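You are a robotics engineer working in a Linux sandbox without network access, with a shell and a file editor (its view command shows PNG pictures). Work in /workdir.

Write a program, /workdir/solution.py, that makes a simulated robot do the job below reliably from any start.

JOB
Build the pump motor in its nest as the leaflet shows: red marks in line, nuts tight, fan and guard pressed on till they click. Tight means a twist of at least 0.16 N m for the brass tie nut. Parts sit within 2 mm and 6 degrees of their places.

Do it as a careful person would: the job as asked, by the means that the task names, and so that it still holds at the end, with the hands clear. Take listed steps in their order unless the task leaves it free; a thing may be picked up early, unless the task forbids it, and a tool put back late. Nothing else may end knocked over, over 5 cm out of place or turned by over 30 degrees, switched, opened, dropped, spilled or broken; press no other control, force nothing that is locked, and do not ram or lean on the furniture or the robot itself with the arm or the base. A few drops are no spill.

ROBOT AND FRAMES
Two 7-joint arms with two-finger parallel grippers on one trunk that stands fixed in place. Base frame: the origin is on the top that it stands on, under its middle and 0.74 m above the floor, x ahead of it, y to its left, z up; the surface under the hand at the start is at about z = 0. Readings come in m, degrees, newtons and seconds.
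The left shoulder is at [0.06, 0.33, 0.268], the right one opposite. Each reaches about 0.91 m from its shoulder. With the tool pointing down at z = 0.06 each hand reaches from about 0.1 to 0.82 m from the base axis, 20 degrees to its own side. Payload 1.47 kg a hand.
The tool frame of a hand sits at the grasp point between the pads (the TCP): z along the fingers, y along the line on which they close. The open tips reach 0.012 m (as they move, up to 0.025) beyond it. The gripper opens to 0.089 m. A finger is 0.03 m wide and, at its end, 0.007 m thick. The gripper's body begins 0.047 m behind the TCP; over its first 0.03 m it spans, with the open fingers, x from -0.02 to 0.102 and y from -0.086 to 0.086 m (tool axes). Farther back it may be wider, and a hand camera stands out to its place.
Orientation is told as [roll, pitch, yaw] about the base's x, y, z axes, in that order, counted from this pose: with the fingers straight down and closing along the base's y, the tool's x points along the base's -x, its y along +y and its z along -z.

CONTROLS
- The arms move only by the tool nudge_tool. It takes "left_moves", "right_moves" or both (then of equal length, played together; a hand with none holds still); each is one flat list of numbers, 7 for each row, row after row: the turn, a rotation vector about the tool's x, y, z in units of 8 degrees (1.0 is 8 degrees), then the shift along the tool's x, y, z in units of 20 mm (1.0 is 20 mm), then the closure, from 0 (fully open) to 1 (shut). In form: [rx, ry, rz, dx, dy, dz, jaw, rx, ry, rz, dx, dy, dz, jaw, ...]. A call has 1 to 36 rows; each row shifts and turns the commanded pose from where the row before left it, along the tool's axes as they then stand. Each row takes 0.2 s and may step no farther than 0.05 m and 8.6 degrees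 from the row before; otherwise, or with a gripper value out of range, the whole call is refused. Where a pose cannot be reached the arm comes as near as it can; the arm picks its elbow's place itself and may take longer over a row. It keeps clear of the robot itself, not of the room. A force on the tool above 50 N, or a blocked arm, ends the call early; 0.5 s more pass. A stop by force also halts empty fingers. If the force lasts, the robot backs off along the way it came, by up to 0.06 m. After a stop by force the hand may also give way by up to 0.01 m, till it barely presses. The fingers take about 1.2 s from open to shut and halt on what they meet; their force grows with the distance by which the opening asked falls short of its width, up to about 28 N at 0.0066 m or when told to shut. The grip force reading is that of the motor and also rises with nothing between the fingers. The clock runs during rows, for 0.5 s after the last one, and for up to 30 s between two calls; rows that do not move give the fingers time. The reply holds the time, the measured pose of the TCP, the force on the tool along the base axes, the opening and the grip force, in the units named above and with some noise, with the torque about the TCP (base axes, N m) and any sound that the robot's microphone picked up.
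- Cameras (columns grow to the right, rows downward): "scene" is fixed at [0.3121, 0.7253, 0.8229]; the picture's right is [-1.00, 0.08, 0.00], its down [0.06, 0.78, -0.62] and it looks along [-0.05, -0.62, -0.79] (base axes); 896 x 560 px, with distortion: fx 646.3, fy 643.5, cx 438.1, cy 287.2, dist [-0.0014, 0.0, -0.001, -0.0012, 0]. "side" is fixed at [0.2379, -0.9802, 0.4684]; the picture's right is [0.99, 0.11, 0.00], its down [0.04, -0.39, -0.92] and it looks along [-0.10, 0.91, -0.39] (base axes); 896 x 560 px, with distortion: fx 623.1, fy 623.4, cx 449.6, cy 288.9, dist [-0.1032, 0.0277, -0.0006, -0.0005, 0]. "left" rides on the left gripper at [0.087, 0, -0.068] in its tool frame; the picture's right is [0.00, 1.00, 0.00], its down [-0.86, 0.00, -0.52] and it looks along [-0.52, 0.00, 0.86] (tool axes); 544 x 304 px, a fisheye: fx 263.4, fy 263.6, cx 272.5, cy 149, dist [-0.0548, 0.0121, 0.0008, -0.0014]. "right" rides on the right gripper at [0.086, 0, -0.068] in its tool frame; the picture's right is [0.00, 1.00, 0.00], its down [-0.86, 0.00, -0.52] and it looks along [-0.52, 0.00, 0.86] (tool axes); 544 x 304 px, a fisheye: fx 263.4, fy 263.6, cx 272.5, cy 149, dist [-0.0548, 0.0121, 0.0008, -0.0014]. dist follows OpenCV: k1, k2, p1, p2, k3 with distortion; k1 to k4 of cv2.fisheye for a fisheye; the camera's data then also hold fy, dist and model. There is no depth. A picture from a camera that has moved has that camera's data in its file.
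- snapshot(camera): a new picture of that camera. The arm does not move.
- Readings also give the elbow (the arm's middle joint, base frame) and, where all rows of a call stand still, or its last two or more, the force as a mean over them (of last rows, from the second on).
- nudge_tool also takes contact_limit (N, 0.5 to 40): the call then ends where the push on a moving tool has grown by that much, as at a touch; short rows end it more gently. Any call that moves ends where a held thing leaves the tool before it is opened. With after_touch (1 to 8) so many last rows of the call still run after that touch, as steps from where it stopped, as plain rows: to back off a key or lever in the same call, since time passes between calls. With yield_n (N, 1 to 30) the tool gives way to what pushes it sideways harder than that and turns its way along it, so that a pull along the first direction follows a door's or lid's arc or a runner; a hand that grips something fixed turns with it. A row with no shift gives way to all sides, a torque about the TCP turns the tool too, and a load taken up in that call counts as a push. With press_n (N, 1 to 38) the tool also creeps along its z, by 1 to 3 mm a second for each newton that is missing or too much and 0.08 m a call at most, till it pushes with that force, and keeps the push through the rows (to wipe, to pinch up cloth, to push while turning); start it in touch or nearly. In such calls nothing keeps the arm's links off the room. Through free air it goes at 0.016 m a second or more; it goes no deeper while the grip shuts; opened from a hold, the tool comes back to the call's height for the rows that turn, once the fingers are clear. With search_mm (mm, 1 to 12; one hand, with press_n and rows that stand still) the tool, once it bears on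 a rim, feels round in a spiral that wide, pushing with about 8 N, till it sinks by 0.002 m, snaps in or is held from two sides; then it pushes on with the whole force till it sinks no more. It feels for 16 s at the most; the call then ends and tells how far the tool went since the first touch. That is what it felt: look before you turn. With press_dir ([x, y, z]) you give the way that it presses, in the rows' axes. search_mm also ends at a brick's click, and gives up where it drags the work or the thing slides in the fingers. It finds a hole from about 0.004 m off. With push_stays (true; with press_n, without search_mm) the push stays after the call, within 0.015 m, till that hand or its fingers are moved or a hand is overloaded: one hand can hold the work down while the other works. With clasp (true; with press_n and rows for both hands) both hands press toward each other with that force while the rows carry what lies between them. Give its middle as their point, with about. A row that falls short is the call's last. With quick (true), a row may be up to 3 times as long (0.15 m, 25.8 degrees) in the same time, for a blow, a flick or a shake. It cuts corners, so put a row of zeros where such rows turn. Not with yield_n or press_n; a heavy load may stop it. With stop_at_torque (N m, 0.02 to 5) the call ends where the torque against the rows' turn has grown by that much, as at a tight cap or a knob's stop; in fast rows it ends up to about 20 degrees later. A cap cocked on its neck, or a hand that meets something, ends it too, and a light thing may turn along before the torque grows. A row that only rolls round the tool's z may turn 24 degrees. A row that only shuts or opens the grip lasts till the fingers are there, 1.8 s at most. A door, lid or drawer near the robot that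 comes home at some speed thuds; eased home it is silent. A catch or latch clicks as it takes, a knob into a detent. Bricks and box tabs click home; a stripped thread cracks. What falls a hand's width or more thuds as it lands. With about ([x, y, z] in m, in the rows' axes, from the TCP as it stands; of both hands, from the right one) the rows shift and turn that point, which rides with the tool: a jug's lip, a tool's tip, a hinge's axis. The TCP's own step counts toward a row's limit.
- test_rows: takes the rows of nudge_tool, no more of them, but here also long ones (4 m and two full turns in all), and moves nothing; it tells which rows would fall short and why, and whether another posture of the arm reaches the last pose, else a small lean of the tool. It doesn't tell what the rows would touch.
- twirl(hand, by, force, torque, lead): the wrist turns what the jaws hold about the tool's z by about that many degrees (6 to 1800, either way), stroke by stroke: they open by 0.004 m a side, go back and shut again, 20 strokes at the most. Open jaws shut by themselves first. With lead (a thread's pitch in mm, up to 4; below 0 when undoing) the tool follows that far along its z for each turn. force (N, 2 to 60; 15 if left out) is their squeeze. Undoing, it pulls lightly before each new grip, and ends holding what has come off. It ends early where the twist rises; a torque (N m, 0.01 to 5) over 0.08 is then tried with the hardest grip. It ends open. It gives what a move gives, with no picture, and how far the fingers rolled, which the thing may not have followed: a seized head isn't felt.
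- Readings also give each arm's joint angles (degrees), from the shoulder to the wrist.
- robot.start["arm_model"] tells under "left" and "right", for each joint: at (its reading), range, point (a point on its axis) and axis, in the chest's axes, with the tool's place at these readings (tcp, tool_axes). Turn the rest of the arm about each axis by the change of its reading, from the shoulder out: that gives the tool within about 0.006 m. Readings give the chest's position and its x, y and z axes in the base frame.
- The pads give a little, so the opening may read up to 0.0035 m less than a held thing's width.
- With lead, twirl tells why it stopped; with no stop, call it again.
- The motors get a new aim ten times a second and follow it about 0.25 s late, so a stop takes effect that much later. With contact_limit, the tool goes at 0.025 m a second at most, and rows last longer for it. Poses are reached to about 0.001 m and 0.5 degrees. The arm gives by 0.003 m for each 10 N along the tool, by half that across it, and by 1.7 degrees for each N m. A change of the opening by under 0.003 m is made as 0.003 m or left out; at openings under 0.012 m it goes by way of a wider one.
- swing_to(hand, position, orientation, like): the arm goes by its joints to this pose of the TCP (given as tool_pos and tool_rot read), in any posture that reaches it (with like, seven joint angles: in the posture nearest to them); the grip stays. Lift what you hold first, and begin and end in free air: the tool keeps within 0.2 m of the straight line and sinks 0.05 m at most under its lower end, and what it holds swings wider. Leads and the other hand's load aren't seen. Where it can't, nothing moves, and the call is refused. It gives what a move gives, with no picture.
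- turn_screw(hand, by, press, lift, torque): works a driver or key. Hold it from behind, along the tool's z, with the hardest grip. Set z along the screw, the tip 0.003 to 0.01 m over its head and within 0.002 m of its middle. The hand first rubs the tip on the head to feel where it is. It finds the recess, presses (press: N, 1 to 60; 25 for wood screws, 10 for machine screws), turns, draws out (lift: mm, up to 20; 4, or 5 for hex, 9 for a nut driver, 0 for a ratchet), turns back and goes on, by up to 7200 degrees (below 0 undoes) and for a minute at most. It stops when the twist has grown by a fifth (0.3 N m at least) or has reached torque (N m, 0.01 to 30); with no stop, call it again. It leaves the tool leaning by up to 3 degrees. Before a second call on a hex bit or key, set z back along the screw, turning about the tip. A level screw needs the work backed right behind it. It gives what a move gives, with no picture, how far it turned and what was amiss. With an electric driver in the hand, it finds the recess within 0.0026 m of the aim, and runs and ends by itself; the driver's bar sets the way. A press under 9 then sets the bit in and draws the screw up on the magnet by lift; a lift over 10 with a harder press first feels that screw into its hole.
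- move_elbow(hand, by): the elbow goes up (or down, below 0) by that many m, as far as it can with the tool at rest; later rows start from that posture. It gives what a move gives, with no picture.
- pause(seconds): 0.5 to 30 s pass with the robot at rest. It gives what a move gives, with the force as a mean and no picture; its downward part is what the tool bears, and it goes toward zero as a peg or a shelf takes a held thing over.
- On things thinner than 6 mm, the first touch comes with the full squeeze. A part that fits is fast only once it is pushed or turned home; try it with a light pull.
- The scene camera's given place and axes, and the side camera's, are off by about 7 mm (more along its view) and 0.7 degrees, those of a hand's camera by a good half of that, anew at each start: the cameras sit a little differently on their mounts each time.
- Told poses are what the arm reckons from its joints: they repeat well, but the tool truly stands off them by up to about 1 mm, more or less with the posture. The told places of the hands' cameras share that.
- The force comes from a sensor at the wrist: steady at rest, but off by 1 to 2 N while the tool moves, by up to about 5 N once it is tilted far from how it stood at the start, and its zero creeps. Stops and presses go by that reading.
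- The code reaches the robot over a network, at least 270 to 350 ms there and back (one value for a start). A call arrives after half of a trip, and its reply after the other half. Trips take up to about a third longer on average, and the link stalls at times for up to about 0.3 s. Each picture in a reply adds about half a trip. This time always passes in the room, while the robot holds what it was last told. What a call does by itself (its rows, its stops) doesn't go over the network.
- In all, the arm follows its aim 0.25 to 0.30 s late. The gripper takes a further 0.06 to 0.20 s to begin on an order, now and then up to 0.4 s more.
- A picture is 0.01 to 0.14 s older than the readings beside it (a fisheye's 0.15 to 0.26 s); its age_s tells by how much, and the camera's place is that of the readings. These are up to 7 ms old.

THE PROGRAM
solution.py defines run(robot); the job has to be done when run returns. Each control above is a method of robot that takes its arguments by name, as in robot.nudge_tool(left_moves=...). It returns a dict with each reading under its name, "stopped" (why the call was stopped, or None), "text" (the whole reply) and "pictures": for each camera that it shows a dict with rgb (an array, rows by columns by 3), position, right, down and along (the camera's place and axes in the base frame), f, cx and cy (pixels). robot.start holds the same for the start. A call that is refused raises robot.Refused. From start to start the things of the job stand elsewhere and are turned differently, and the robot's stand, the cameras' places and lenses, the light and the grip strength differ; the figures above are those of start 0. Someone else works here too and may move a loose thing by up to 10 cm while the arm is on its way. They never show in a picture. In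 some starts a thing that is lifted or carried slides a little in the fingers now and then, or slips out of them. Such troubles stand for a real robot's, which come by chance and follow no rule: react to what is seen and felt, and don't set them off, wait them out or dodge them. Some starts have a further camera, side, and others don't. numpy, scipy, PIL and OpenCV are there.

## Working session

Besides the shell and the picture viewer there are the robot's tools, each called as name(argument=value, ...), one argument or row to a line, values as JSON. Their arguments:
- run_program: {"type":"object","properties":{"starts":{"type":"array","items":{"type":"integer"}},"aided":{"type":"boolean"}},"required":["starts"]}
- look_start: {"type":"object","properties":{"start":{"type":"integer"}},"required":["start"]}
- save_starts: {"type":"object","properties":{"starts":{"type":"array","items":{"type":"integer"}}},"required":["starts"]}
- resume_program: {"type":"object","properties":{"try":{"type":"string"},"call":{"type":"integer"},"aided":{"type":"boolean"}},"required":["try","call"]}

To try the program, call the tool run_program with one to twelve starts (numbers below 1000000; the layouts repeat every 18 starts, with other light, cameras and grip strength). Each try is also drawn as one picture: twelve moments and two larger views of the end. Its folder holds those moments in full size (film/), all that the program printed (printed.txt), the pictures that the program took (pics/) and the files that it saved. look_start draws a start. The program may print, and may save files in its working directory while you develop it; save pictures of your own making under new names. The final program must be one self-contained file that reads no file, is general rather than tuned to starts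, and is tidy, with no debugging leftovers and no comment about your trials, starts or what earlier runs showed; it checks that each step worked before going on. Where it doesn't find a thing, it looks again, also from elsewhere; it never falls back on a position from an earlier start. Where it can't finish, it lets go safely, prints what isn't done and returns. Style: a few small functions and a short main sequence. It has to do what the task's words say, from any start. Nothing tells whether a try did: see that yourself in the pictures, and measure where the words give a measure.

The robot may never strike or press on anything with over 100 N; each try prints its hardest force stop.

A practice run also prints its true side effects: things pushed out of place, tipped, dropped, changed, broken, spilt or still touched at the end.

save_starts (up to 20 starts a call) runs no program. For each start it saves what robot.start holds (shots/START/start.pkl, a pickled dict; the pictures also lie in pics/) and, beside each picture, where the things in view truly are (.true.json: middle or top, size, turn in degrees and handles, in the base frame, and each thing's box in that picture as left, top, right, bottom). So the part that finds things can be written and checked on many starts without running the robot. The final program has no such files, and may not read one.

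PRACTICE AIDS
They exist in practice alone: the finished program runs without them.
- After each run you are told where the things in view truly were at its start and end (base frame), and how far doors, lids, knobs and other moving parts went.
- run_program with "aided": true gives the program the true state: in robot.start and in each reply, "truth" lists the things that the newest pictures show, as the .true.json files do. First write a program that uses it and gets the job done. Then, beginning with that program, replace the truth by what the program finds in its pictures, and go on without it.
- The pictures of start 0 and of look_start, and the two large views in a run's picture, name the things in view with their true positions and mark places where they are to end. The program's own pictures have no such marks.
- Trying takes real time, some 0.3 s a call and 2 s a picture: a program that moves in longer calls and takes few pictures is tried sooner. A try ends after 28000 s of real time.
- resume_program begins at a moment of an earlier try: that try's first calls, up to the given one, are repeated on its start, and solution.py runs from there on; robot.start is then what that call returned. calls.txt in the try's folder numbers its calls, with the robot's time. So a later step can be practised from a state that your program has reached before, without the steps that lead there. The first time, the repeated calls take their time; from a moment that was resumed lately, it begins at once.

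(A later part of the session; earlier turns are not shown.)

```bash
cd /workdir; cat src/p0* src/p3_parts.py src/p4*
```

```text
"""Builds the pump motor in its nest, part by part, as the leaflet shows."""
import copy
import functools
import itertools
from dataclasses import dataclass, field

import cv2
import numpy as np
from numpy.linalg import inv, norm
from scipy import ndimage
from scipy.spatial.transform import Rotation

MM = 0.001
UP = np.array([0.0, 0.0, 1.0])


class Mishap(Exception):
    """Something went otherwise than planned; the step can be tried again."""


class Trouble(Exception):
    """The job can't go on."""


# ---------------------------------------------------------------- geometry

def turn(axis, degrees):
    """The rotation by so many degrees about a unit axis."""
    return cv2.Rodrigues(np.radians(degrees) * np.asarray(axis, float))[0]


def wrap(degrees, period=360.0):
    return (degrees + period / 2) % period - period / 2


def direction(degrees):
    return np.array([np.cos(np.radians(degrees)), np.sin(np.radians(degrees)), 0.0])


def bearing(vector):
    return float(np.degrees(np.arctan2(vector[1], vector[0])))


def apart(a, b):
    """The distance of two points as seen from above."""
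    return float(np.hypot(a[0] - b[0], a[1] - b[1]))


def frame(position=(0, 0, 0), axes=np.eye(3)):
    pose = np.eye(4)
    pose[:3, :3], pose[:3, 3] = axes, position
    return pose


def upright(position, yaw=0.0):
    return frame(position, turn(UP, yaw))


def shifted(pose, shift):
    return frame(pose[:3, 3] + shift, pose[:3, :3])


def backed(pose, distance):
    return pose @ frame([0, 0, -distance])


def carry(pose, points):
    """Points of a frame, told in the frame that the pose is given in."""
    return np.asarray(points, float) @ pose[:3, :3].T + pose[:3, 3]


def carry_many(poses, points):
    return points @ poses[:, :3, :3].transpose(0, 2, 1) + poses[:, None, :3, 3]


def motions(values):
    """Many poses from shifts (mm) and rotation vectors (degrees)."""
    poses = np.tile(np.eye(4), (len(values), 1, 1))
    poses[:, :3, :3], poses[:, :3, 3] = Rotation.from_rotvec(values[:, 3:], degrees=True).as_matrix(), values[:, :3] * MM
    return poses


def lattice(x=(0,), y=(0,), z=(0,), roll=(0,), pitch=(0,), yaw=(0,)):
    """The poses for all combinations of these shifts (mm) and turns (degrees)."""
    return motions(np.array(list(itertools.product(x, y, z, roll, pitch, yaw)), float))


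def yaw_of(pose):
    return bearing(pose[:3, 0])


def tilt_of(pose):
    return float(np.degrees(np.arccos(np.clip(pose[2, 2], -1, 1))))


def lean_of(up):
    """The pitch of a hand from the way up as told in its own frame."""
    return float(np.degrees(np.arctan2(up[0], -up[2])))


def tool_pose(position, heading, pitch=0.0):
    """Fingers down, the camera toward the heading, the fingers pitched toward the camera."""
    return frame(position, turn(UP, heading) @ turn([0, 1, 0], -pitch) @ np.diag([1.0, -1.0, -1.0]))


# ---------------------------------------------------------------- the parts and their places

ANY_WAY = tuple(range(0, 360, 15))
ACROSS_STUDS = (90, 270)


def tube(colour, radii, heights, at=(0, 0)):
    return *at, *radii, *heights, colour


@dataclass(eq=False)
class Kind:
    """A kind of part, in mm, in a frame at its foot: x toward the red marks, y along the studs."""
    name: str
    tubes: list             # upright tubes that fill it out: x, y, inner and outer radius, bottom, top, colour
    outline: np.ndarray     # its sharp edges as seen from above
    width: float            # between the pads
    tips: float             # the height of the fingertips on it
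    band: tuple             # the heights between which the pads can hold it
    ledge: float = -99      # the top of a wider portion that the fingers have to stay above
    middle: float = 0       # x of the point between the pads
    headings: tuple = ANY_WAY
    period: int = 0         # the turn after which it looks the same; 0 if it is round
    reversible: bool = False
    hole: int = SHADOW      # the colour that shows through it
    rest: np.ndarray = field(default_factory=frame)     # how it lies on the bench

    @property
    def height(self):
        return max(each[5] for each in self.tubes) * MM

    @property
    def radius(self):
        return max(np.hypot(x, y) + outer for x, y, _, outer, *_ in self.tubes) * MM

    def skin(self):
        """Points on the outside of its tubes, at most about 8 mm apart."""
        return MM * np.array([np.array([x, y, z]) + outer * direction(degrees)
                              for x, y, _, outer, bottom, top, _ in self.tubes
                              for z in np.linspace(bottom, top, 2 + int((top - bottom) / 12))
                              for degrees in np.arange(0, 360, 90 if outer < 6 else 30 if outer < 18 else 15)])

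    def fallen(self):
        """Other ways in which it may lie: aslant on something, on its side, or upside down."""
        spins = range(0, self.period, 90) or [0]
        turns = [turn([0, 1, 0], tilt) @ turn(UP, spin) for tilt in (30, 90) for spin in spins]
        turns += [] if self.reversible else [turn([0, 1, 0], 180)]
        return [frame(-np.min(self.skin @ axes[2]) * UP, axes) for axes in turns]


def rims(z, *radii):
    return np.concatenate([rim(radius, z) for radius in radii])


def ring(name, radii, colours, height, tips, hole=SHADOW):
    tubes = [tube(colour, pair, (0, height)) for colour, pair in zip(colours, itertools.pairwise(radii))]
    return Kind(name, tubes, rims(height, *radii), 2 * radii[-1], tips, (0, height), reversible=True, hole=hole)


SHIELD = Kind(
    "end shield",
    [tube(METAL, (0, 31), (0, 22))] + [tube(METAL, (0, radius), (0, top), (0, side * y)) for side in (1, -1)
                                       for radius, top, y in ((11, 10, 33), (11.5, 10, 42), (3, 77, 44))],
    np.concatenate([rims(22, 31, 28.8), rim(24.9, 18), rims(16, 16, 14), rim(6.8, 6),
                    mirrored(edge((11, 34), (11, 50), 10), edge((8, 53), (3, 53), 10), signs=ALL_ROUND)]),
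    width=62, tips=11, band=(4, 22), headings=ACROSS_STUDS, period=180)
BEARING = ring("black-sealed bearing", (5, 7.6, 10.4, 12.7), (METAL, BLACK, METAL), 8, tips=4.3)
STATOR = Kind(
    "stator", [tube(BLACK, (17, 28), (8, 38.2)), tube(COPPER, (19.5, 24.5), (0, 46))], rim(27.9, 38.2),
    width=56, tips=20, band=(8, 38), reversible=True)
ROTOR = Kind(
    "rotor", [tube(METAL, (0, 15.2), (13, 39)), tube(METAL, (0, 5), (0, 105))], np.concatenate([rim(15.15, 39), rim(4.7, 105)]),
    width=10, tips=83, band=(45, 105), ledge=44)
SPACER = ring("brass spacer", (5.2, 7.85), (BRASS,), 15, tips=8)
CRANKCASE = Kind(
    "crankcase",
    [tube(METAL, (9, 31), (0, 28))] + [tube(METAL, radii, heights, (x, side * y)) for side in (1, -1) for radii, heights, x, y in (
        ((0, 10), (16, 28), 0, 32), ((3.1, 10.5), (16, 28), 0, 43.5), ((0, 2), (17, 28), -33, 14), ((0, 2), (17, 28), -40, 14),
        ((0, 3), (17, 45), -46.4, 16.5), ((0, 3), (17, 45), -46.4, 11), ((0, 3), (17, 25), -46.4, 3.5))],
    np.concatenate([rims(28, 28.7, 16, 14), rim(9, 21), mirrored(
        rim(31.1, 28, span=(0, 65)), rim(31.1, 28, span=(112, 140)), rim(3.1, 28, middle=(0, 44)),
        edge((10, 33), (10, 50), 28), edge((7, 53), (-7, 53), 28), edge((-10, 50), (-10, 33), 28),
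        edge((-49, 18), (-49, 9), 45), edge((-43.8, 9), (-43.8, 18), 45), edge((-44, 19.2), (-49, 19.2), 45))]),
    width=80, tips=17, band=(14, 28), middle=-9, headings=ACROSS_STUDS, period=360)
NUT = Kind(
    "brass tie nut", [tube(BRASS, (2.8, 10.3), (3, 14)), tube(BRASS, (2.8, 7), (0, 3))], rims(14, 10.3, 2.8),
    width=20.6, tips=4, band=(3, 14))
ECCENTRIC = Kind(
    "eccentric",
    [tube(BLACK, (0, radius), (1, 8), (x, side * y)) for side in (1, -1)
     for radius, x, y in ((9, 9, 12), (9, 14, 5), (7, 1, 10))]
    + [tube(BLACK, (4.8, 13), (1, 8), (-1, 0)), tube(METAL, (6, 10), (8, 16), (-3, 0)), tube(METAL, (4.8, 7), (0, 16))]
    + [tube(RED, (0, 2.3), (1, 8.5), (x, 0)) for x in (18.5, 22)],
    np.concatenate([rim(10, 16, middle=(-3, 0)), rim(4.8, 16),
                    mirrored(rim(24, 8, span=(0, 62)), edge((8.8, 21.4), (-6, 13), 8))]),
    width=20, tips=9.5, band=(9, 16), ledge=8, middle=-3, period=360)
RED_BEARING = ring("red-sealed bearing", (9.9, 12, 14, 15.75), (METAL, RED, METAL), 8, tips=2.5, hole=SHADE)
ROD = Kind(
    "piston rod",
    [tube(METAL, (16.7, 19.3), (0, 8))] + [tube(METAL, (0, 4.6), (1, 7), (x, 0)) for x in (-23, -30, -37, -44, -51)]
    + [tube(COPPER, (0, 2.7), (4 - half, 4 + half), (-57, y)) for y, half in ((-14, 9), (-7, 15), (0, 17), (7, 15), (14, 9))],
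    np.concatenate([rim(19.2, 8, span=(-155, 155)), rim(16.7, 8), mirrored(
        edge((-22, 4.6), (-50, 4.6), 7), edge((-54.2, 0), (-54.2, 5), 20.7), edge((-59.6, 5), (-59.6, 0), 20.7))]),
    width=39, tips=2.2, band=(0, 8), headings=(0, 180), period=360, reversible=True, hole=SHADE,
    rest=frame(3.3 * MM * UP, turn([0, 1, 0], 9.6)))
COLLAR = ring("blue collar", (5, 10.9), (BLUE,), 10, tips=2.5)
FAN = Kind(
    "fan", [tube(METAL, (4.75, 24.4), (0, 14))],
    rims(14, 24.4, 22.4, 10, 4.75), width=48.8, tips=4, band=(0, 14), reversible=True)
GUARD = Kind(
    "guard",
    [tube(BLACK, (25.2, 31.9), (51, 54.4)), tube(BLACK, (0, 11.9), (51, 66))]
    + [tube(BLACK, radii, (51, 52.8)) for radii in ((15.3, 17.3), (20.4, 22.3))]
    + [tube(BLACK, (0, 3), (0, 52), 30 * direction(degrees)[:2]) for degrees in range(45, 360, 90)],
    np.concatenate([rims(54.4, 31.9, 25.2), rim(11.9, 66),
                    mirrored(edge((10.5, 8.4), (18.5, 16.4), 53), edge((16.4, 18.5), (8.4, 10.5), 53), signs=ALL_ROUND)]),
    width=24, tips=56, band=(55, 66), ledge=54.4, period=90, hole=SHADE)


@dataclass(eq=False, frozen=True)
class Thing:
    """A part and where it is."""
    kind: Kind
    pose: np.ndarray

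    @property
    def position(self):
        return self.pose[:3, 3]

    @property
    def centre(self):
        return carry(self.pose, self.kind.height / 2 * UP)

    @property
    def flipped(self):
        return Thing(self.kind, self.pose @ frame(sum(self.kind.band) * MM * UP, turn([1, 0, 0], 180)))

    @property
    def levelled(self):
        return Thing(self.kind, upright(self.position * [1, 1, 0], yaw_of(self.pose)) @ self.kind.rest)

    @property
    def aslant(self):
        """By how many degrees it is off its usual way of lying."""
        return float(np.degrees(np.arccos(np.clip(self.pose[2, :3] @ self.kind.rest[2, :3], -1, 1))))

    @property
    def plain(self):
        """Whether it lies on the bare bench in its usual way."""
        return self.aslant < 3.5 and self.position[2] - self.kind.rest[2, 3] < 2 * MM

    def balls(self):
        return np.column_stack([carry(self.pose, self.kind.skin), np.full(len(self.kind.skin), 2 * MM)])

    def cylinders(self):
        """Upright cylinders round it: x, y, radius, bottom, top."""
        tilt, rows = np.radians(tilt_of(self.pose)), []
        for x, y, _, outer, bottom, top, _ in self.kind.tubes:
            count = 1 + int((top - bottom) * np.sin(tilt) / 8)
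            length = (top - bottom) / count
            half = length / 2 * abs(np.cos(tilt)) + outer * np.sin(tilt)
            for z in bottom + length * (np.arange(count) + 0.5):
                at = carry(self.pose, np.array([x, y, z]) * MM) / MM
                rows.append((*at[:2], np.hypot(outer, length / 2 * np.sin(tilt)), at[2] - half, at[2] + half))
        return np.array(rows) * MM


@dataclass(eq=False)
class Step:
    """A step of the leaflet. Places are in mm, in the frame of the motor on the bench."""
    kind: Kind
    place: tuple            # of the part's foot when it is home
    entry: float            # the height of its foot where it first meets the motor
    drop: float = 0         # how far short of home the fingers let it go
    headings: tuple = ANY_WAY

    @property
    def seat(self):
        return upright(np.array(self.place) * MM)


STEPS = [
    Step(SHIELD, (0, 0, 10), 18, headings=ACROSS_STUDS),
    Step(BEARING, (0, 0, 21), 26, drop=1, headings=ACROSS_STUDS),
    Step(STATOR, (0, 0, 18), 32, headings=ACROSS_STUDS),
    Step(ROTOR, (0, 0, 17), 54),
    Step(SPACER, (0, 0, 56), 122, drop=2),
    Step(CRANKCASE, (0, 0, 51), 72),
    Step(NUT, (0, 44, 79), 87, drop=7),
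    Step(NUT, (0, -44, 79), 87, drop=7),
    Step(BEARING, (0, 0, 72), 122, drop=3),
    Step(ECCENTRIC, (0, 0, 80), 122),
    Step(RED_BEARING, (-3, 0, 88), 96),
    Step(ROD, (-3, 0, 88), 97),
    Step(COLLAR, (0, 0, 96), 122),
    Step(FAN, (0, 0, 106), 122),
    Step(GUARD, (0, 0, 74), 82),
]

# ---------------------------------------------------------------- hand and arm

WIDEST = 0.089
CAMERA = np.array([0.087, 0.0, -0.068])
TOLD_ZERO = np.diag([-1.0, 1.0, -1.0])


def tip_reach(gap):
    """How far the fingertips stand beyond the TCP at an opening; they swing on 57 mm links."""
    return 0.0253 - 0.057 + np.sqrt(0.057 ** 2 - (gap / 2 - 0.0085) ** 2)


def finger_boxes(gap):
    """The corners of boxes round the pads and the links behind them, in the tool frame."""
    tip, half = tip_reach(gap), gap / 2
    boxes = [((-15.5, 15.5), (0, 7.5), (-40, 0.5)), ((-10, 10), (0, 14), (-45, -9)), ((-10, 10), (0, 45), (-70, -42))]
    return [np.array([(x * MM, side * (half + y * MM), tip + z * MM) for x, y, z in itertools.product(*box)])
            for side in (1, -1) for box in boxes]


@functools.cache
def hand_balls(gap):
    """Balls (x, y, z, radius) that fill out the hand, in the tool frame."""
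    finger = [(x, 3.5, z, 4) for x in (-11.5, -4, 4, 11.5) for z in (-4, -14, -28)]
    finger += [(0, 7, -16, 7), (0, 7, -30, 9), (0, 18, -48, 12), (0, 36, -66, 13)]
    body = [(0, y, -70, 26) for y in (-27, 0, 27)] + [(0, y, -120, 37) for y in (-18, 18)]
    body += [(0, 0, -170, 42), (0, 0, -230, 48), (58, 0, -102, 12), (89, 0, -81, 20)]
    finger = np.array(finger) * MM + [0, gap / 2, tip_reach(gap), 0]
    return np.concatenate([finger, finger * [1, -1, 1, 1], np.array(body) * MM])


def hand_shape(gap, load=None):
    return np.concatenate([hand_balls(round(gap, 3)), load.balls]) if load else hand_balls(round(gap, 3))


def moved_balls(pose, balls):
    return np.column_stack([carry(pose, balls[:, :3]), balls[:, 3]])


class Arm:
    """One arm: its readings, its kinematics and its plain moves."""

    def __init__(self, cell, name):
        self.cell, self.name = cell, name
        start = cell.robot.start
        model = start["arm_model"][name]
        chest = frame(start["chest position"], np.array(start["chest axes"]).T)
        self.at, self.limits = np.array(model["at"]), np.array(model["range"])
        self.points, self.axes = carry(chest, model["point"]), np.array(model["axis"]) @ chest[:3, :3].T
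        self.tool = chest @ frame(model["tcp"], np.array(model["tool_axes"]).T)
        self.shoulder = self.points[0]
        self.side = np.sign(self.shoulder[1])
        self.asked_gap = WIDEST
        self.mount = inv(self.pose) @ told_place(start["pictures"][name])
        self.held, self.way = None, []      # the part in the tool's frame; the points that lead back up to free air
        self.parked = self.gripping = False

    def read(self, what):
        return self.cell.reading[f"{self.name}_{what}"]

    @property
    def pose(self):
        turned = Rotation.from_euler("xyz", self.read("tool_rot"), degrees=True)
        return frame(self.read("tool_pos"), turned.as_matrix() @ TOLD_ZERO)

    @property
    def joints(self):
        return np.array(self.read("joint angles"))

    @property
    def gap(self):
        return self.read("finger_gap")

    @property
    def load(self):
        """The held part where it is now."""
        return Thing(self.held.kind, self.pose @ self.held.pose)

    @property
    def shape(self):
        return hand_shape(self.asked_gap, self.held)

    def chain(self, joints):
        """The tool's pose, and each joint's point and axis, at these joint angles."""
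        moved, points, axes = np.eye(4), [], []
        for point, axis, change in zip(self.points, self.axes, joints - self.at):
            points.append(carry(moved, point))
            axes.append(moved[:3, :3] @ axis)
            turned = turn(axis, change)
            moved = moved @ frame(point - turned @ point, turned)
        return moved @ self.tool, np.array(points), np.array(axes)

    def solve(self, pose, joints):
        """Joint angles for a pose, from a first guess whose third joint stays; or None."""
        free = [0, 1, 3, 4, 5, 6]
        for _ in range(20):
            tool, points, axes = self.chain(joints)
            miss = np.r_[pose[:3, 3] - tool[:3, 3], 0.3 * cv2.Rodrigues(pose[:3, :3] @ tool[:3, :3].T)[0][:, 0]]
            if norm(miss) < 0.3 * MM:
                return wrap(joints - self.limits.mean(1)) + self.limits.mean(1)
            slopes = np.c_[np.cross(axes, tool[:3, 3] - points), 0.3 * axes][free]
            step = np.degrees(np.linalg.solve(slopes @ slopes.T + 1e-5 * np.eye(6), slopes @ miss))
            joints[free] += step * min(1.0, 25 / np.abs(step).max())
        return None

    def posture(self, pose):
        """Joint angles for a pose, well within their ranges and with the elbow high; or None."""
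        if norm(carry(pose, [0, 0, -0.247]) - self.shoulder) > 0.71:
            return None
        toward, sense = bearing(pose[:3, 3] - self.shoulder), np.sign(self.axes[0, 2])
        roll = sense * wrap(toward - yaw_of(pose))
        for swivel in (0, 25, -25):
            joints = self.solve(pose, np.array([sense * toward - swivel, 0, swivel, 120, 0, 60, roll]))
            if joints is not None:
                spare = np.minimum(joints - self.limits[:, 0], self.limits[:, 1] - joints)
                if np.all(spare > [5, 5, 5, 3, 85, 5, 10]) and joints[1] > -68 and joints[3] > 42:
                    return joints
        return None

    def balls(self, joints, shape=None):
        """Balls that fill out the hand with its load, and balls for the links."""
        tool, points, _ = self.chain(joints)
        shoulder, elbow, wrist = points[1], points[3], points[5]
        links = [(*(a + t * (b - a)), 0.065) for a, b in ((shoulder, elbow), (elbow, wrist)) for t in (0.33, 0.66, 1)]
        return moved_balls(tool, self.shape if shape is None else shape), np.array(links)

    def cylinders(self, joints):
        """Cylinders for the room that this arm claims from the other."""
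        x, y, z, radius = np.concatenate(self.balls(joints)).T
        return np.column_stack([x, y, radius + 0.04, z - radius - 0.04, z + radius + 0.04])[radius > 0.005]

    def swing(self, pose, joints):
        told = Rotation.from_matrix(pose[:3, :3] @ TOLD_ZERO).as_euler("xyz", degrees=True)
        self.parked = False
        return self.cell.call("swing_to", hand=self.name, position=pose[:3, 3].tolist(),
                              orientation=told.tolist(), like=joints.tolist())

    def rows(self, pose, step=0.04):
        """Rows for a straight move from where the tool is."""
        start = self.pose
        shift = pose[:3, 3] - start[:3, 3]
        spin = np.degrees(cv2.Rodrigues(start[:3, :3].T @ pose[:3, :3])[0][:, 0])
        count = int(np.clip(np.ceil(norm(shift) / step), max(1, np.ceil(norm(spin) / 8)), 30))
        rows, axes = [], start[:3, :3]
        for _ in range(count):
            rows += [*(spin / count / 8), *(axes.T @ shift / count / 0.02), self.closure]
            axes = axes @ turn(spin / count, 1)
        return [float(value) for value in rows]

    @property
    def closure(self):
        return 1.0 if self.gripping else float(np.clip(1 - self.asked_gap / WIDEST, 0, 1))

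    def still(self, count):
        return [0.0, 0.0, 0.0, 0.0, 0.0, 0.0, self.closure] * count

    def nudge(self, rows, **options):
        return self.cell.call("nudge_tool", **{f"{self.name}_moves": rows}, **options)

    def move(self, pose, step=0.04, rest=0, **options):
        return self.nudge(self.rows(pose, step) + self.still(rest), **options)

    def rise(self, height, step=0.04, **options):
        return self.move(shifted(self.pose, height * UP), step, **options)

    def descend(self, poses):
        """Follows poses down from free air, and keeps the way back."""
        for pose in poses:
            self.way.insert(0, self.pose[:3, 3])
            if self.move(pose, 0.02)["stopped"] or norm(self.pose[:3, 3] - pose[:3, 3]) > 5 * MM:
                raise Mishap(f"the {self.name} hand was held up on its way down")

    def withdraw(self):
        """Goes back up to free air the way it came."""
        while self.way:
            for _ in range(2):
                if not self.move(frame(self.way[0], self.pose[:3, :3]), 0.015)["stopped"]:
                    break
            self.way.pop(0)

    def open_to(self, gap):
        self.asked_gap, self.gripping, self.held = min(gap, WIDEST), False, None
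        return self.nudge(self.still(1))

    def grip(self):
        self.gripping = True
        self.nudge(self.still(2))
        self.asked_gap = self.gap

    def check_hold(self):
        """Notices when the held part has slipped out."""
        if self.held and self.gap < self.asked_gap - 4 * MM:
            load, held, self.held = self.load, self.held, None
            self.nudge(self.still(6))
            self.asked_gap = self.gap
            if self.gap < 3 * MM or self.way:
                self.cell.lost.append(load)
                self.open_to(load.kind.width * MM + 0.006)
                raise Mishap(f"the {load.kind.name} slipped out of the fingers")
            self.held = held

    def look(self):
        """A picture from the hand's camera, once the arm has come to rest."""
        self.nudge(self.still(1))
        picture = self.cell.robot.snapshot(camera=self.name)["pictures"][self.name]
        return View(picture, self)
```

```bash
cd /workdir; cat src/p5* src/p7*
```

```text
# ---------------------------------------------------------------- the work cell

# Obstacles are upright cylinders: x, y, radius, bottom, top.
MAST = np.array([(0, 0, 0.049, 0, 0.085)]
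                + [(x, 0, 0.031, 0.083, 0.112) for x in np.linspace(-0.085, 0.05, 6)]
                + [(0.01 - 0.18 * z, 0, 0.025, z - 0.03, z + 0.03) for z in np.arange(0.14, 0.8, 0.06)])
ARM_FOOT = np.array([(0, 0, 0.065, 0, 0.015), (0, 0, 0.05, 0, 0.2), (0, 0, 0.07, 0.2, 0.33), (-0.06, 0, 0.025, 0, 0.07)])
LEAFLET = np.array([0.193, 0.42, 0.265])
WALL_BEHIND_NEST = 0.46
LEAST_ROOM = 0.012
JOINT_SWEEP = np.radians([0.5, 0.5, 0.3, 0.4, 0.25, 0.3, 0.1])
CHART_STEP = 5 * MM
CHART = grid([0.25, 0, 0], 0.85, CHART_STEP)


def distance_to(balls, cylinders):
    """The room that is left between each ball and its nearest cylinder."""
    aside = np.hypot(balls[:, :1] - cylinders[:, 0], balls[:, 1:2] - cylinders[:, 1]) - cylinders[:, 2]
    above = np.maximum(balls[:, 2:3] - cylinders[:, 4], cylinders[:, 3] - balls[:, 2:3])
    room = np.where((aside > 0) & (above > 0), np.hypot(aside, above), np.maximum(aside, above))
    return room.min(1) - balls[:, 3]


def filling(cylinders):
    """Balls that fill out cylinders."""
    return np.array([(x, y, z, radius) for x, y, radius, bottom, top in cylinders
                     for z in np.linspace(bottom, top, 2 + int((top - bottom) / radius))])


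class Cell:
    """The robot and what it knows of the bench."""

    def __init__(self, robot):
        self.robot, self.reading = robot, robot.start
        self.arms = [Arm(self, name) for name in ("left", "right")]
        self.nest = self.leaflet = self.motor = None
        self.things = []        # the loose parts whose places are known
        self.lost = []          # where parts were last that have to be looked for
        self.built = []         # the parts that are home
        self.spoilt = []        # tool poses at which a grasp failed
        self.covered = np.ones(CHART.shape[:2], np.float32)     # 0 where the bench was seen bare

    def call(self, control, **arguments):
        self.reading = getattr(self.robot, control)(**arguments)
        for arm in self.arms:
            arm.check_hold()
        return self.reading

    def other(self, arm):
        return self.arms[arm is self.arms[0]]

    @property
    def ceiling(self):
        """The height that clears every loose part, wherever it stands."""
        return max(step.kind.height for step in STEPS[min(len(self.built), len(STEPS) - 1):]) + 6 * MM

    def stand(self, arm=None):
        """Cylinders for the robot's stand, as wide as an arm has to shun it."""
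        return np.concatenate([MAST] + [ARM_FOOT + [*each.shoulder[:2], (0.015 if each is arm else 0.04) * bool(arm), 0, 0]
                                        for each in self.arms])

    def obstacles(self, arm, things):
        return np.concatenate([self.stand(arm)] + [thing.cylinders for thing in things])

    def others(self, thing=None):
        return [each for each in self.things + self.built if each is not thing]

    def screen(self, view, sought=None):
        """Leaves the robot, the leaflet and the known parts out of a view, and charts the bench that it shows."""
        deep, wide, high = LEAFLET
        face = [(deep * (up - 1) / 2, aside * wide, up * high)
                for up in np.linspace(0.06, 0.94, 12) for aside in np.linspace(-0.465, 0.465, 16)]
        view.hide(np.column_stack([carry(self.leaflet, face), np.full(len(face), 0.02)]))
        view.hide(filling(self.obstacles(None, self.others(sought) + [arm.load for arm in self.arms if arm.held])))
        for arm in self.arms:
            view.hide(arm.balls(arm.joints)[1][:6 - 2 * (arm is view.arm)])
        near = norm(CHART[..., :2] - view.eye[:2], axis=-1) < 0.65 * view.eye[2]
        bare, seen = view.bare(CHART[near])
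        self.covered[near] = np.where(seen, ~bare, self.covered[near])
        return view

    def crowding(self, balls):
        """The share of the low ones among these balls that come down on something else than bare bench."""
        low = balls[balls[:, 2] - balls[:, 3] < 0.03]
        around = low[:, None, :2] + (low[:, None, 3:] + 2 * MM) * [(1, 0), (-1, 0), (0, 1), (0, -1)]
        return float(np.mean(sample(self.covered, (around - CHART[0, 0, :2])[..., ::-1] / CHART_STEP))) if len(low) else 0.0

    def room_at_wall(self, balls):
        """The room that is left to the wall and to the leaflet before it."""
        x, y, z = carry(inv(self.leaflet), balls[:, :3]).T
        deep, wide, high = LEAFLET
        slope = (z * deep - (x + deep / 2) * high) / np.hypot(deep, high)
        leaflet = np.max([slope, np.abs(y) - wide / 2, z - high, np.abs(x) - deep / 2], 0) - 0.012
        wall = WALL_BEHIND_NEST - carry(inv(self.nest), balls[:, :3])[:, 0]
        return float(np.min(np.minimum(wall, leaflet) - balls[:, 3]))

    def room(self, arm, joints, obstacles, floor, shape=None):
        """The least room that an arm has in a posture."""
        hand, links = arm.balls(joints, shape)
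        outer = np.concatenate([hand, links[3:]])
        return min(distance_to(outer, obstacles).min(), self.room_at_wall(np.concatenate([hand, links])),
                   np.min(outer[:, 2] - outer[:, 3]) - floor)

    def posture(self, arm, pose, obstacles, floor, margin, shape=None):
        """A posture for a pose with so much room all round, or None."""
        if distance_to(moved_balls(pose, arm.shape if shape is None else shape), obstacles).min() < margin:
            return None
        joints = arm.posture(pose)
        return joints if joints is not None and self.room(arm, joints, obstacles, floor, shape) >= margin else None

    def aloft(self, arm, pose, shape=None):
        """A posture for a pose in free air, or None."""
        return self.posture(arm, pose, self.obstacles(arm, self.built), self.ceiling, LEAST_ROOM, shape)

    def route(self, arm, pose, joints):
        """Postures that lead an arm to a pose by free ways: straight, over the top, or round about."""
        other, floor = self.other(arm), self.ceiling
        obstacles = np.concatenate([self.obstacles(arm, self.built), other.cylinders(other.joints)])
        ends = [(end, self.room(arm, end, obstacles, floor) - 0.004) for end in (arm.joints, joints)]

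        def free(stops, margin):
            for a, b in itertools.pairwise(stops):
                for between in np.linspace(a, b, 3 + int(np.abs(b - a) @ JOINT_SWEEP / 0.025))[1:]:
                    needed = min(margin, *(room + 0.04 * np.abs(between - end) @ JOINT_SWEEP for end, room in ends))
                    if self.room(arm, between, obstacles, floor) < needed:
                        return False
            return True

        for height in (0, 0.17, 0.22, 0.27, 0.33):
            stops = [arm.posture(shifted(end, (height - end[2, 3]) * UP))
                     for end in (arm.pose, pose) if end[2, 3] < height - 0.02]
            stops = [arm.joints] + [stop for stop in stops if stop is not None] + [joints]
            if free(stops, 0.02):
                return stops
        trees, dice = ([[arm.joints]], [[joints]]), np.random.default_rng(0)
        for attempt in range(300):
            toward = (arm.joints[0] + dice.uniform() * (joints[0] - arm.joints[0])) * np.sign(arm.axes[0, 2])
            toward += dice.normal(0, 10 + attempt / 10)
            place = arm.shoulder * [1, 1, 0] + dice.uniform(0.14, 0.45) * direction(toward) + dice.uniform(0.17, 0.5) * UP
            stop = arm.posture(tool_pose(place, toward + dice.uniform(-160, 160)))
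            margin = 0.02 if attempt < 60 else LEAST_ROOM
            if stop is None or self.room(arm, stop, obstacles, floor) < margin:
                continue
            joined = []
            for tree in trees:
                nearest = sorted(tree, key=lambda way: np.abs(way[-1] - stop).sum() + 40 * len(way))[:2]
                way = next((way for way in nearest if free([way[-1], stop], margin)), None)
                if way is not None:
                    tree.append(way + [stop])
                    joined.append(way)
            if len(joined) == 2:
                return joined[0] + [stop] + joined[1][::-1]
        return None

    def travel(self, arm, pose, joints):
        """Swings an arm to a pose. Tells whether it got there."""
        stops = self.route(arm, pose, joints)
        if stops is None:
            return False
        try:
            for a, b in itertools.pairwise(stops):
                for stop in np.linspace(a, b, 2 + int(abs(b[0] - a[0]) / 80))[1:]:
                    if arm.swing(pose if np.allclose(stop, joints) else arm.chain(stop)[0], stop)["stopped"]:
                        return False
        except self.robot.Refused:
            return False
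        return norm(arm.pose[:3, 3] - pose[:3, 3]) < 5 * MM

    def parkings(self, arm):
        """Poses and postures out of the way, as far to the arm's own side as the wall allows."""
        inward = bearing(self.nest[:3, 3] - arm.shoulder)
        for toward, radius in itertools.product((95, 70, 45, 20, 0, -20, -40), (0.42, 0.3)):
            sweep = [arm.shoulder + radius * direction(on) for on in np.linspace(inward, arm.side * toward, 8)]
            if self.room_at_wall(np.array([(x, y, 0.4, 0.09) for x, y, _ in sweep])) < 0:
                continue
            for twist in (0, 90, -90):
                pose = tool_pose(sweep[-1] * [1, 1, 0] + 0.38 * UP, arm.side * toward + twist)
                joints = self.posture(arm, pose, self.stand(arm), self.ceiling, 0.03)
                if joints is not None:
                    yield pose, joints
                    break

    def goto(self, arm, pose, joints):
        """Parks the other arm and swings this one to a pose. Tells whether it got there."""
        other = self.other(arm)

        def apart_at(posture):
            return distance_to(np.concatenate(arm.balls(joints)), other.cylinders(posture)).min() > 0.02

        if not (other.parked and apart_at(other.joints)):
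            spots = itertools.islice((spot for spot in self.parkings(other) if apart_at(spot[1])), 3)
            other.parked = any(self.travel(other, *spot) for spot in spots)
        return apart_at(other.joints) and self.travel(arm, pose, joints)

    def look_at(self, target, higher=0.0, places=None, arms=None, headings=range(0, 360, 30)):
        """A screened view of a point from as straight above as can be, or None.

        Places for the camera are: how far aside, toward where, and how much higher still."""
        if places is None:
            places = [(0, 0, 0), (0, 0, 0.04), (0, 0, 0.1), *itertools.product((0.05, 0.1, 0.16), range(0, 360, 45), (0, 0.06))]
        options, failures = [], 0
        for arm, heading, (aside, toward, still_higher) in itertools.product(arms or self.arms, headings, places):
            eye = np.r_[target[:2], self.ceiling + 0.135 + higher + still_higher] + aside * direction(toward)
            pitch = 20 + 50 * higher + np.degrees(np.arctan2((target - eye) @ direction(heading), eye[2] - target[2]))
            roll = abs(wrap(heading - bearing(target - arm.shoulder)))
            cost = 10 * aside + 8 * still_higher + 0.3 * arm.parked + roll / 500 + abs(apart(target, arm.shoulder) - 0.38) / 2
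            options.append((cost, arm, eye, tool_pose([0, 0, 0], heading, pitch)))
        for _, arm, eye, pose in sorted(options, key=lambda option: option[0]):
            pose, sight = shifted(pose, eye - carry(pose, CAMERA)), np.linspace(eye, target, 24)
            sight = np.column_stack([sight, np.full(len(sight), 0.012)])[sight[:, 2] > target[2] + 0.04]
            joints = self.aloft(arm, pose) if distance_to(sight, self.obstacles(None, self.built)).min() > 0 else None
            if joints is None:
                continue
            if self.goto(arm, pose, joints):
                return self.screen(arm.look())
            failures += 1
            if failures == 8:
                break
        return None

# ---------------------------------------------------------------- planning grasps

LEAST_LEAN, MOST_LEAN = -33, 77
DIRECT, BY_STANDING, BY_LAYING = range(3)      # a part goes home at once, or is first stood up or laid on its side
PAD_CORNERS = MM * np.array([(x, 0, z) for x in (-15, 15) for z in (0, -35)])
PAD_SHIFTS = MM * np.array([(x, 0, z) for x in range(-24, 25, 2) for z in np.arange(-14, 22, 1.0)])


@dataclass
class Taking:
    """A way to take a part."""
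    arm: Arm
    thing: Thing
    grasp: np.ndarray       # the tool's pose in the part's frame
    way: list               # the tool's poses from free air down to where the camera looks at the part
    joints: np.ndarray      # the posture in free air
    rank: int


def approach_gap(kind):
    return min(kind.width * MM + 0.016, WIDEST)


def setting(kind, axes):
    """How a hand with these axes in a part's frame sets it down, and at which lean. A squat part may tip the last bit."""
    standing, slack = lean_of(kind.rest[2, :3] @ axes), 16 * (kind.height < 0.02)
    for rank, lean in ((BY_STANDING, standing), (BY_LAYING, wrap(standing - 90)), (BY_LAYING, wrap(standing + 90))):
        if LEAST_LEAN < lean < MOST_LEAN + slack:
            return rank, min(lean, 75)
    return None, None


def grasp_of(kind, axes, ups):
    """The tool's pose in a part's frame with the pads well on it, and clear of the bench with any of these ways up; or None."""
    if axes[2, 2] < -0.999:
        tip = np.array([kind.middle, 0, kind.tips]) * MM
    else:
        line = np.array([(kind.middle, 0, z) for z in np.arange(kind.band[0] + 0.5, kind.band[1])]) * MM
        tips = line[min(len(line) // 2, 18)] + PAD_SHIFTS @ axes.T
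        corners = tips[:, None] + PAD_CORNERS @ axes.T
        clear = corners[..., 2].min(1) > (kind.ledge + 1.4) * MM
        for up in ups:
            clear &= (corners @ up).min(1) > np.min(kind.skin @ up) + 1.4 * MM
        x, _, z = np.moveaxis((line - tips[:, None]) @ axes, -1, 0) / MM
        cover = np.clip(np.min([15 - np.abs(x), -z, z + 30], 0), 0, 6).sum(1)
        scores = clear * (cover - 30 * norm(PAD_SHIFTS, axis=1))
        if scores.max() < 5:
            return None
        tip = tips[scores.argmax()]
    return backed(frame(tip, axes), tip_reach(kind.width * MM))


def grasps(thing, rank):
    """The grasps of one rank that a hand can get at a part as it lies: the part, the grasp and how awkward it is."""
    kind = thing.kind
    for thing, heading, pitch in itertools.product([thing, thing.flipped][:1 + kind.reversible], kind.headings, range(-180, 180, 15)):
        axes = tool_pose([0, 0, 0], heading, pitch)[:3, :3]
        up, (result, lean) = thing.pose[2, :3] @ axes, setting(kind, axes)
        suits = thing.plain and pitch == 0 if rank == DIRECT else result == rank
        if suits and LEAST_LEAN < lean_of(up) < MOST_LEAN and abs(up[1]) < (0.7 if pitch == 0 else 0.14):
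            grasp = grasp_of(kind, axes, [axes @ up, axes @ tool_pose([0, 0, 0], 0, lean)[2, :3]])
            if grasp is not None:
                yield thing, grasp, abs(lean_of(up)) / 40 + abs(lean) / 40 + abs(up[1])


def way_down(cell, arm, pose, held, obstacles):
    """The tool's poses from free air down to near a low pose, and the posture in free air; or None.

    The way is upright, or else ends along the fingers. It is clear for the open hand and for the held part."""
    hand, stand = hand_shape(approach_gap(held.kind)), cell.stand()
    if cell.posture(arm, pose, obstacles, -2 * MM, 1.5 * MM, hand) is None:
        return None
    shape = np.concatenate([hand, held.balls])
    over = np.max(carry(pose, held.balls[:, :3])[:, 2]) + 0.03 - carry(pose, [0, 0, 0.025])[2]
    for bend in [shifted(pose, over * UP)] + [shifted(backed(pose, back), 4 * MM * UP) for back in (0.05, 0.09, 0.14)]:
        balls = moved_balls(bend, shape)
        top = shifted(bend, max(cell.ceiling + 0.02 - np.min(balls[:, 2] - balls[:, 3]), 0.04) * UP)
        points = np.concatenate([np.linspace(a[:3, 3], b[:3, 3], 8)[1:] for a, b in ((pose, bend), (bend, top))])
        if all(distance_to(moved_balls(frame(point, pose[:3, :3]), balls), solids).min() > 1.5 * MM
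               for point in points for balls, solids in ((hand, obstacles), (held.balls, stand))):
            joints = cell.aloft(arm, top, shape)
            if joints is not None and arm.posture(bend) is not None:
                return [top, bend], joints
    return None


def fittings(cell, step, arm, held):
    """Ways to bring a held part home, best first: its turn there, the tool's poses from free air to over it, the posture."""
    grasp, obstacles = inv(held.pose), cell.obstacles(arm, [thing for thing in cell.things if thing.kind is not step.kind])
    bottom = step.seat[2, 3] + step.kind.skin[:, 2].min()
    low = max([thing.cylinders[:, 4].max() for thing in cell.built], default=0.02) + 0.022 - bottom
    spins = [spin for spin in range(0, 360, step.kind.period or 15)
             if np.abs(wrap(yaw_of(grasp) + spin - np.array(step.headings))).min() < 7.6]
    outward = bearing(cell.motor[:3, 3] - arm.shoulder) - yaw_of(cell.motor) - yaw_of(grasp)
    for spin in sorted(spins, key=lambda spin: abs(wrap(spin - outward))):
        home = cell.motor @ step.seat @ upright([0, 0, 0], spin) @ grasp
        high = shifted(home, max(low, cell.ceiling + 0.02 - bottom) * UP)
        way = [high @ frame([-0.045, 0, 0]), high] + [shifted(home, low * UP)] * bool(high[2, 3] > home[2, 3] + low + MM)
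        if cell.posture(arm, home, obstacles, 0, 4 * MM, hand_shape(step.kind.width * MM + 0.006)) is not None:
            joints = cell.aloft(arm, way[0], hand_shape(step.kind.width * MM, held))
            if joints is not None and arm.posture(high) is not None:
                yield spin, way, joints


def takings(cell, thing, step, worst=BY_LAYING):
    """Ways to take a part, best first."""
    obstacles = {arm: cell.obstacles(arm, cell.others(thing)) for arm in cell.arms}
    hand, fits = hand_shape(approach_gap(thing.kind)), {}
    for rank in range(worst + 1):
        options = []
        for posed, grasp, awkward in grasps(thing, rank):
            pose = posed.pose @ grasp
            balls = moved_balls(pose, hand)
            if (distance_to(balls[hand[:, 3] > 0.01], thing.cylinders).min() > 0
                    and all(np.abs(pose - each).sum() > 0.2 for each in cell.spoilt)):
                cost = awkward + 8 * cell.crowding(balls)
                options += [(cost + abs(wrap(yaw_of(pose) - bearing(pose[:3, 3] - arm.shoulder))) / 360 + 0.3 * arm.parked
                             + 3 * abs(apart(pose[:3, 3], arm.shoulder) - 0.4), arm, posed, grasp) for arm in cell.arms]
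        for _, arm, posed, grasp in sorted(options, key=lambda option: option[0]):
            held, key = Thing(thing.kind, inv(grasp)), (arm, round(yaw_of(grasp)) * bool(thing.kind.period))
            down = way_down(cell, arm, posed.pose @ grasp, held, obstacles[arm])
            if down and rank == DIRECT and key not in fits:
                fits[key] = next(fittings(cell, step, arm, held), None) is not None
            if down and (rank > DIRECT or fits[key]):
                yield Taking(arm, posed, grasp, *down, rank)


def bare_spots(cell, kind):
    """Places on the bench with room for a part and the fingers."""
    room = ndimage.distance_transform_edt(cell.covered < 0.5) * CHART_STEP
    spots = CHART[::6, ::6][room[::6, ::6] > kind.radius + 0.032]
    return spots[distance_to(np.c_[spots + 0.01 * UP, 0 * spots[:, 0]], cell.obstacles(None, cell.others())) > kind.radius + 0.035]


def puttings(cell, arm, step):
    """Ways to set the held part down so that it is better to take: the part there, the tool's pose, way and posture."""
    held, obstacles = arm.held, cell.obstacles(arm, cell.others())
    rank, lean = setting(held.kind, held.pose[:3, :3].T)
    if rank is None:
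        rank, lean = BY_LAYING, 0
    distance = 0.4 + 0.2 * np.sin(np.radians(lean))
    spots = sorted(bare_spots(cell, held.kind), key=lambda spot: abs(apart(spot, arm.shoulder) - distance) + 0.5 * apart(spot, cell.nest[:3, 3]))
    for choosy, spot, twist in itertools.product((True, False), spots[:150], (0, 45, -45, 90, -90, 150, -150)):
        pose = tool_pose([0, 0, 0], bearing(spot - arm.shoulder) + twist, lean)
        thing = Thing(held.kind, pose @ held.pose)
        pose = shifted(pose, spot - [*thing.centre[:2], thing.balls[:, 2].min()])
        thing = Thing(held.kind, pose @ held.pose)
        down = cell.crowding(moved_balls(pose, hand_shape(approach_gap(held.kind), held))) == 0 and way_down(cell, arm, pose, held, obstacles)
        lying = thing.levelled if rank == BY_STANDING else thing
        if down and (not choosy or next(takings(cell, lying, step, rank - 1), None)):
            yield thing, pose, *down
```

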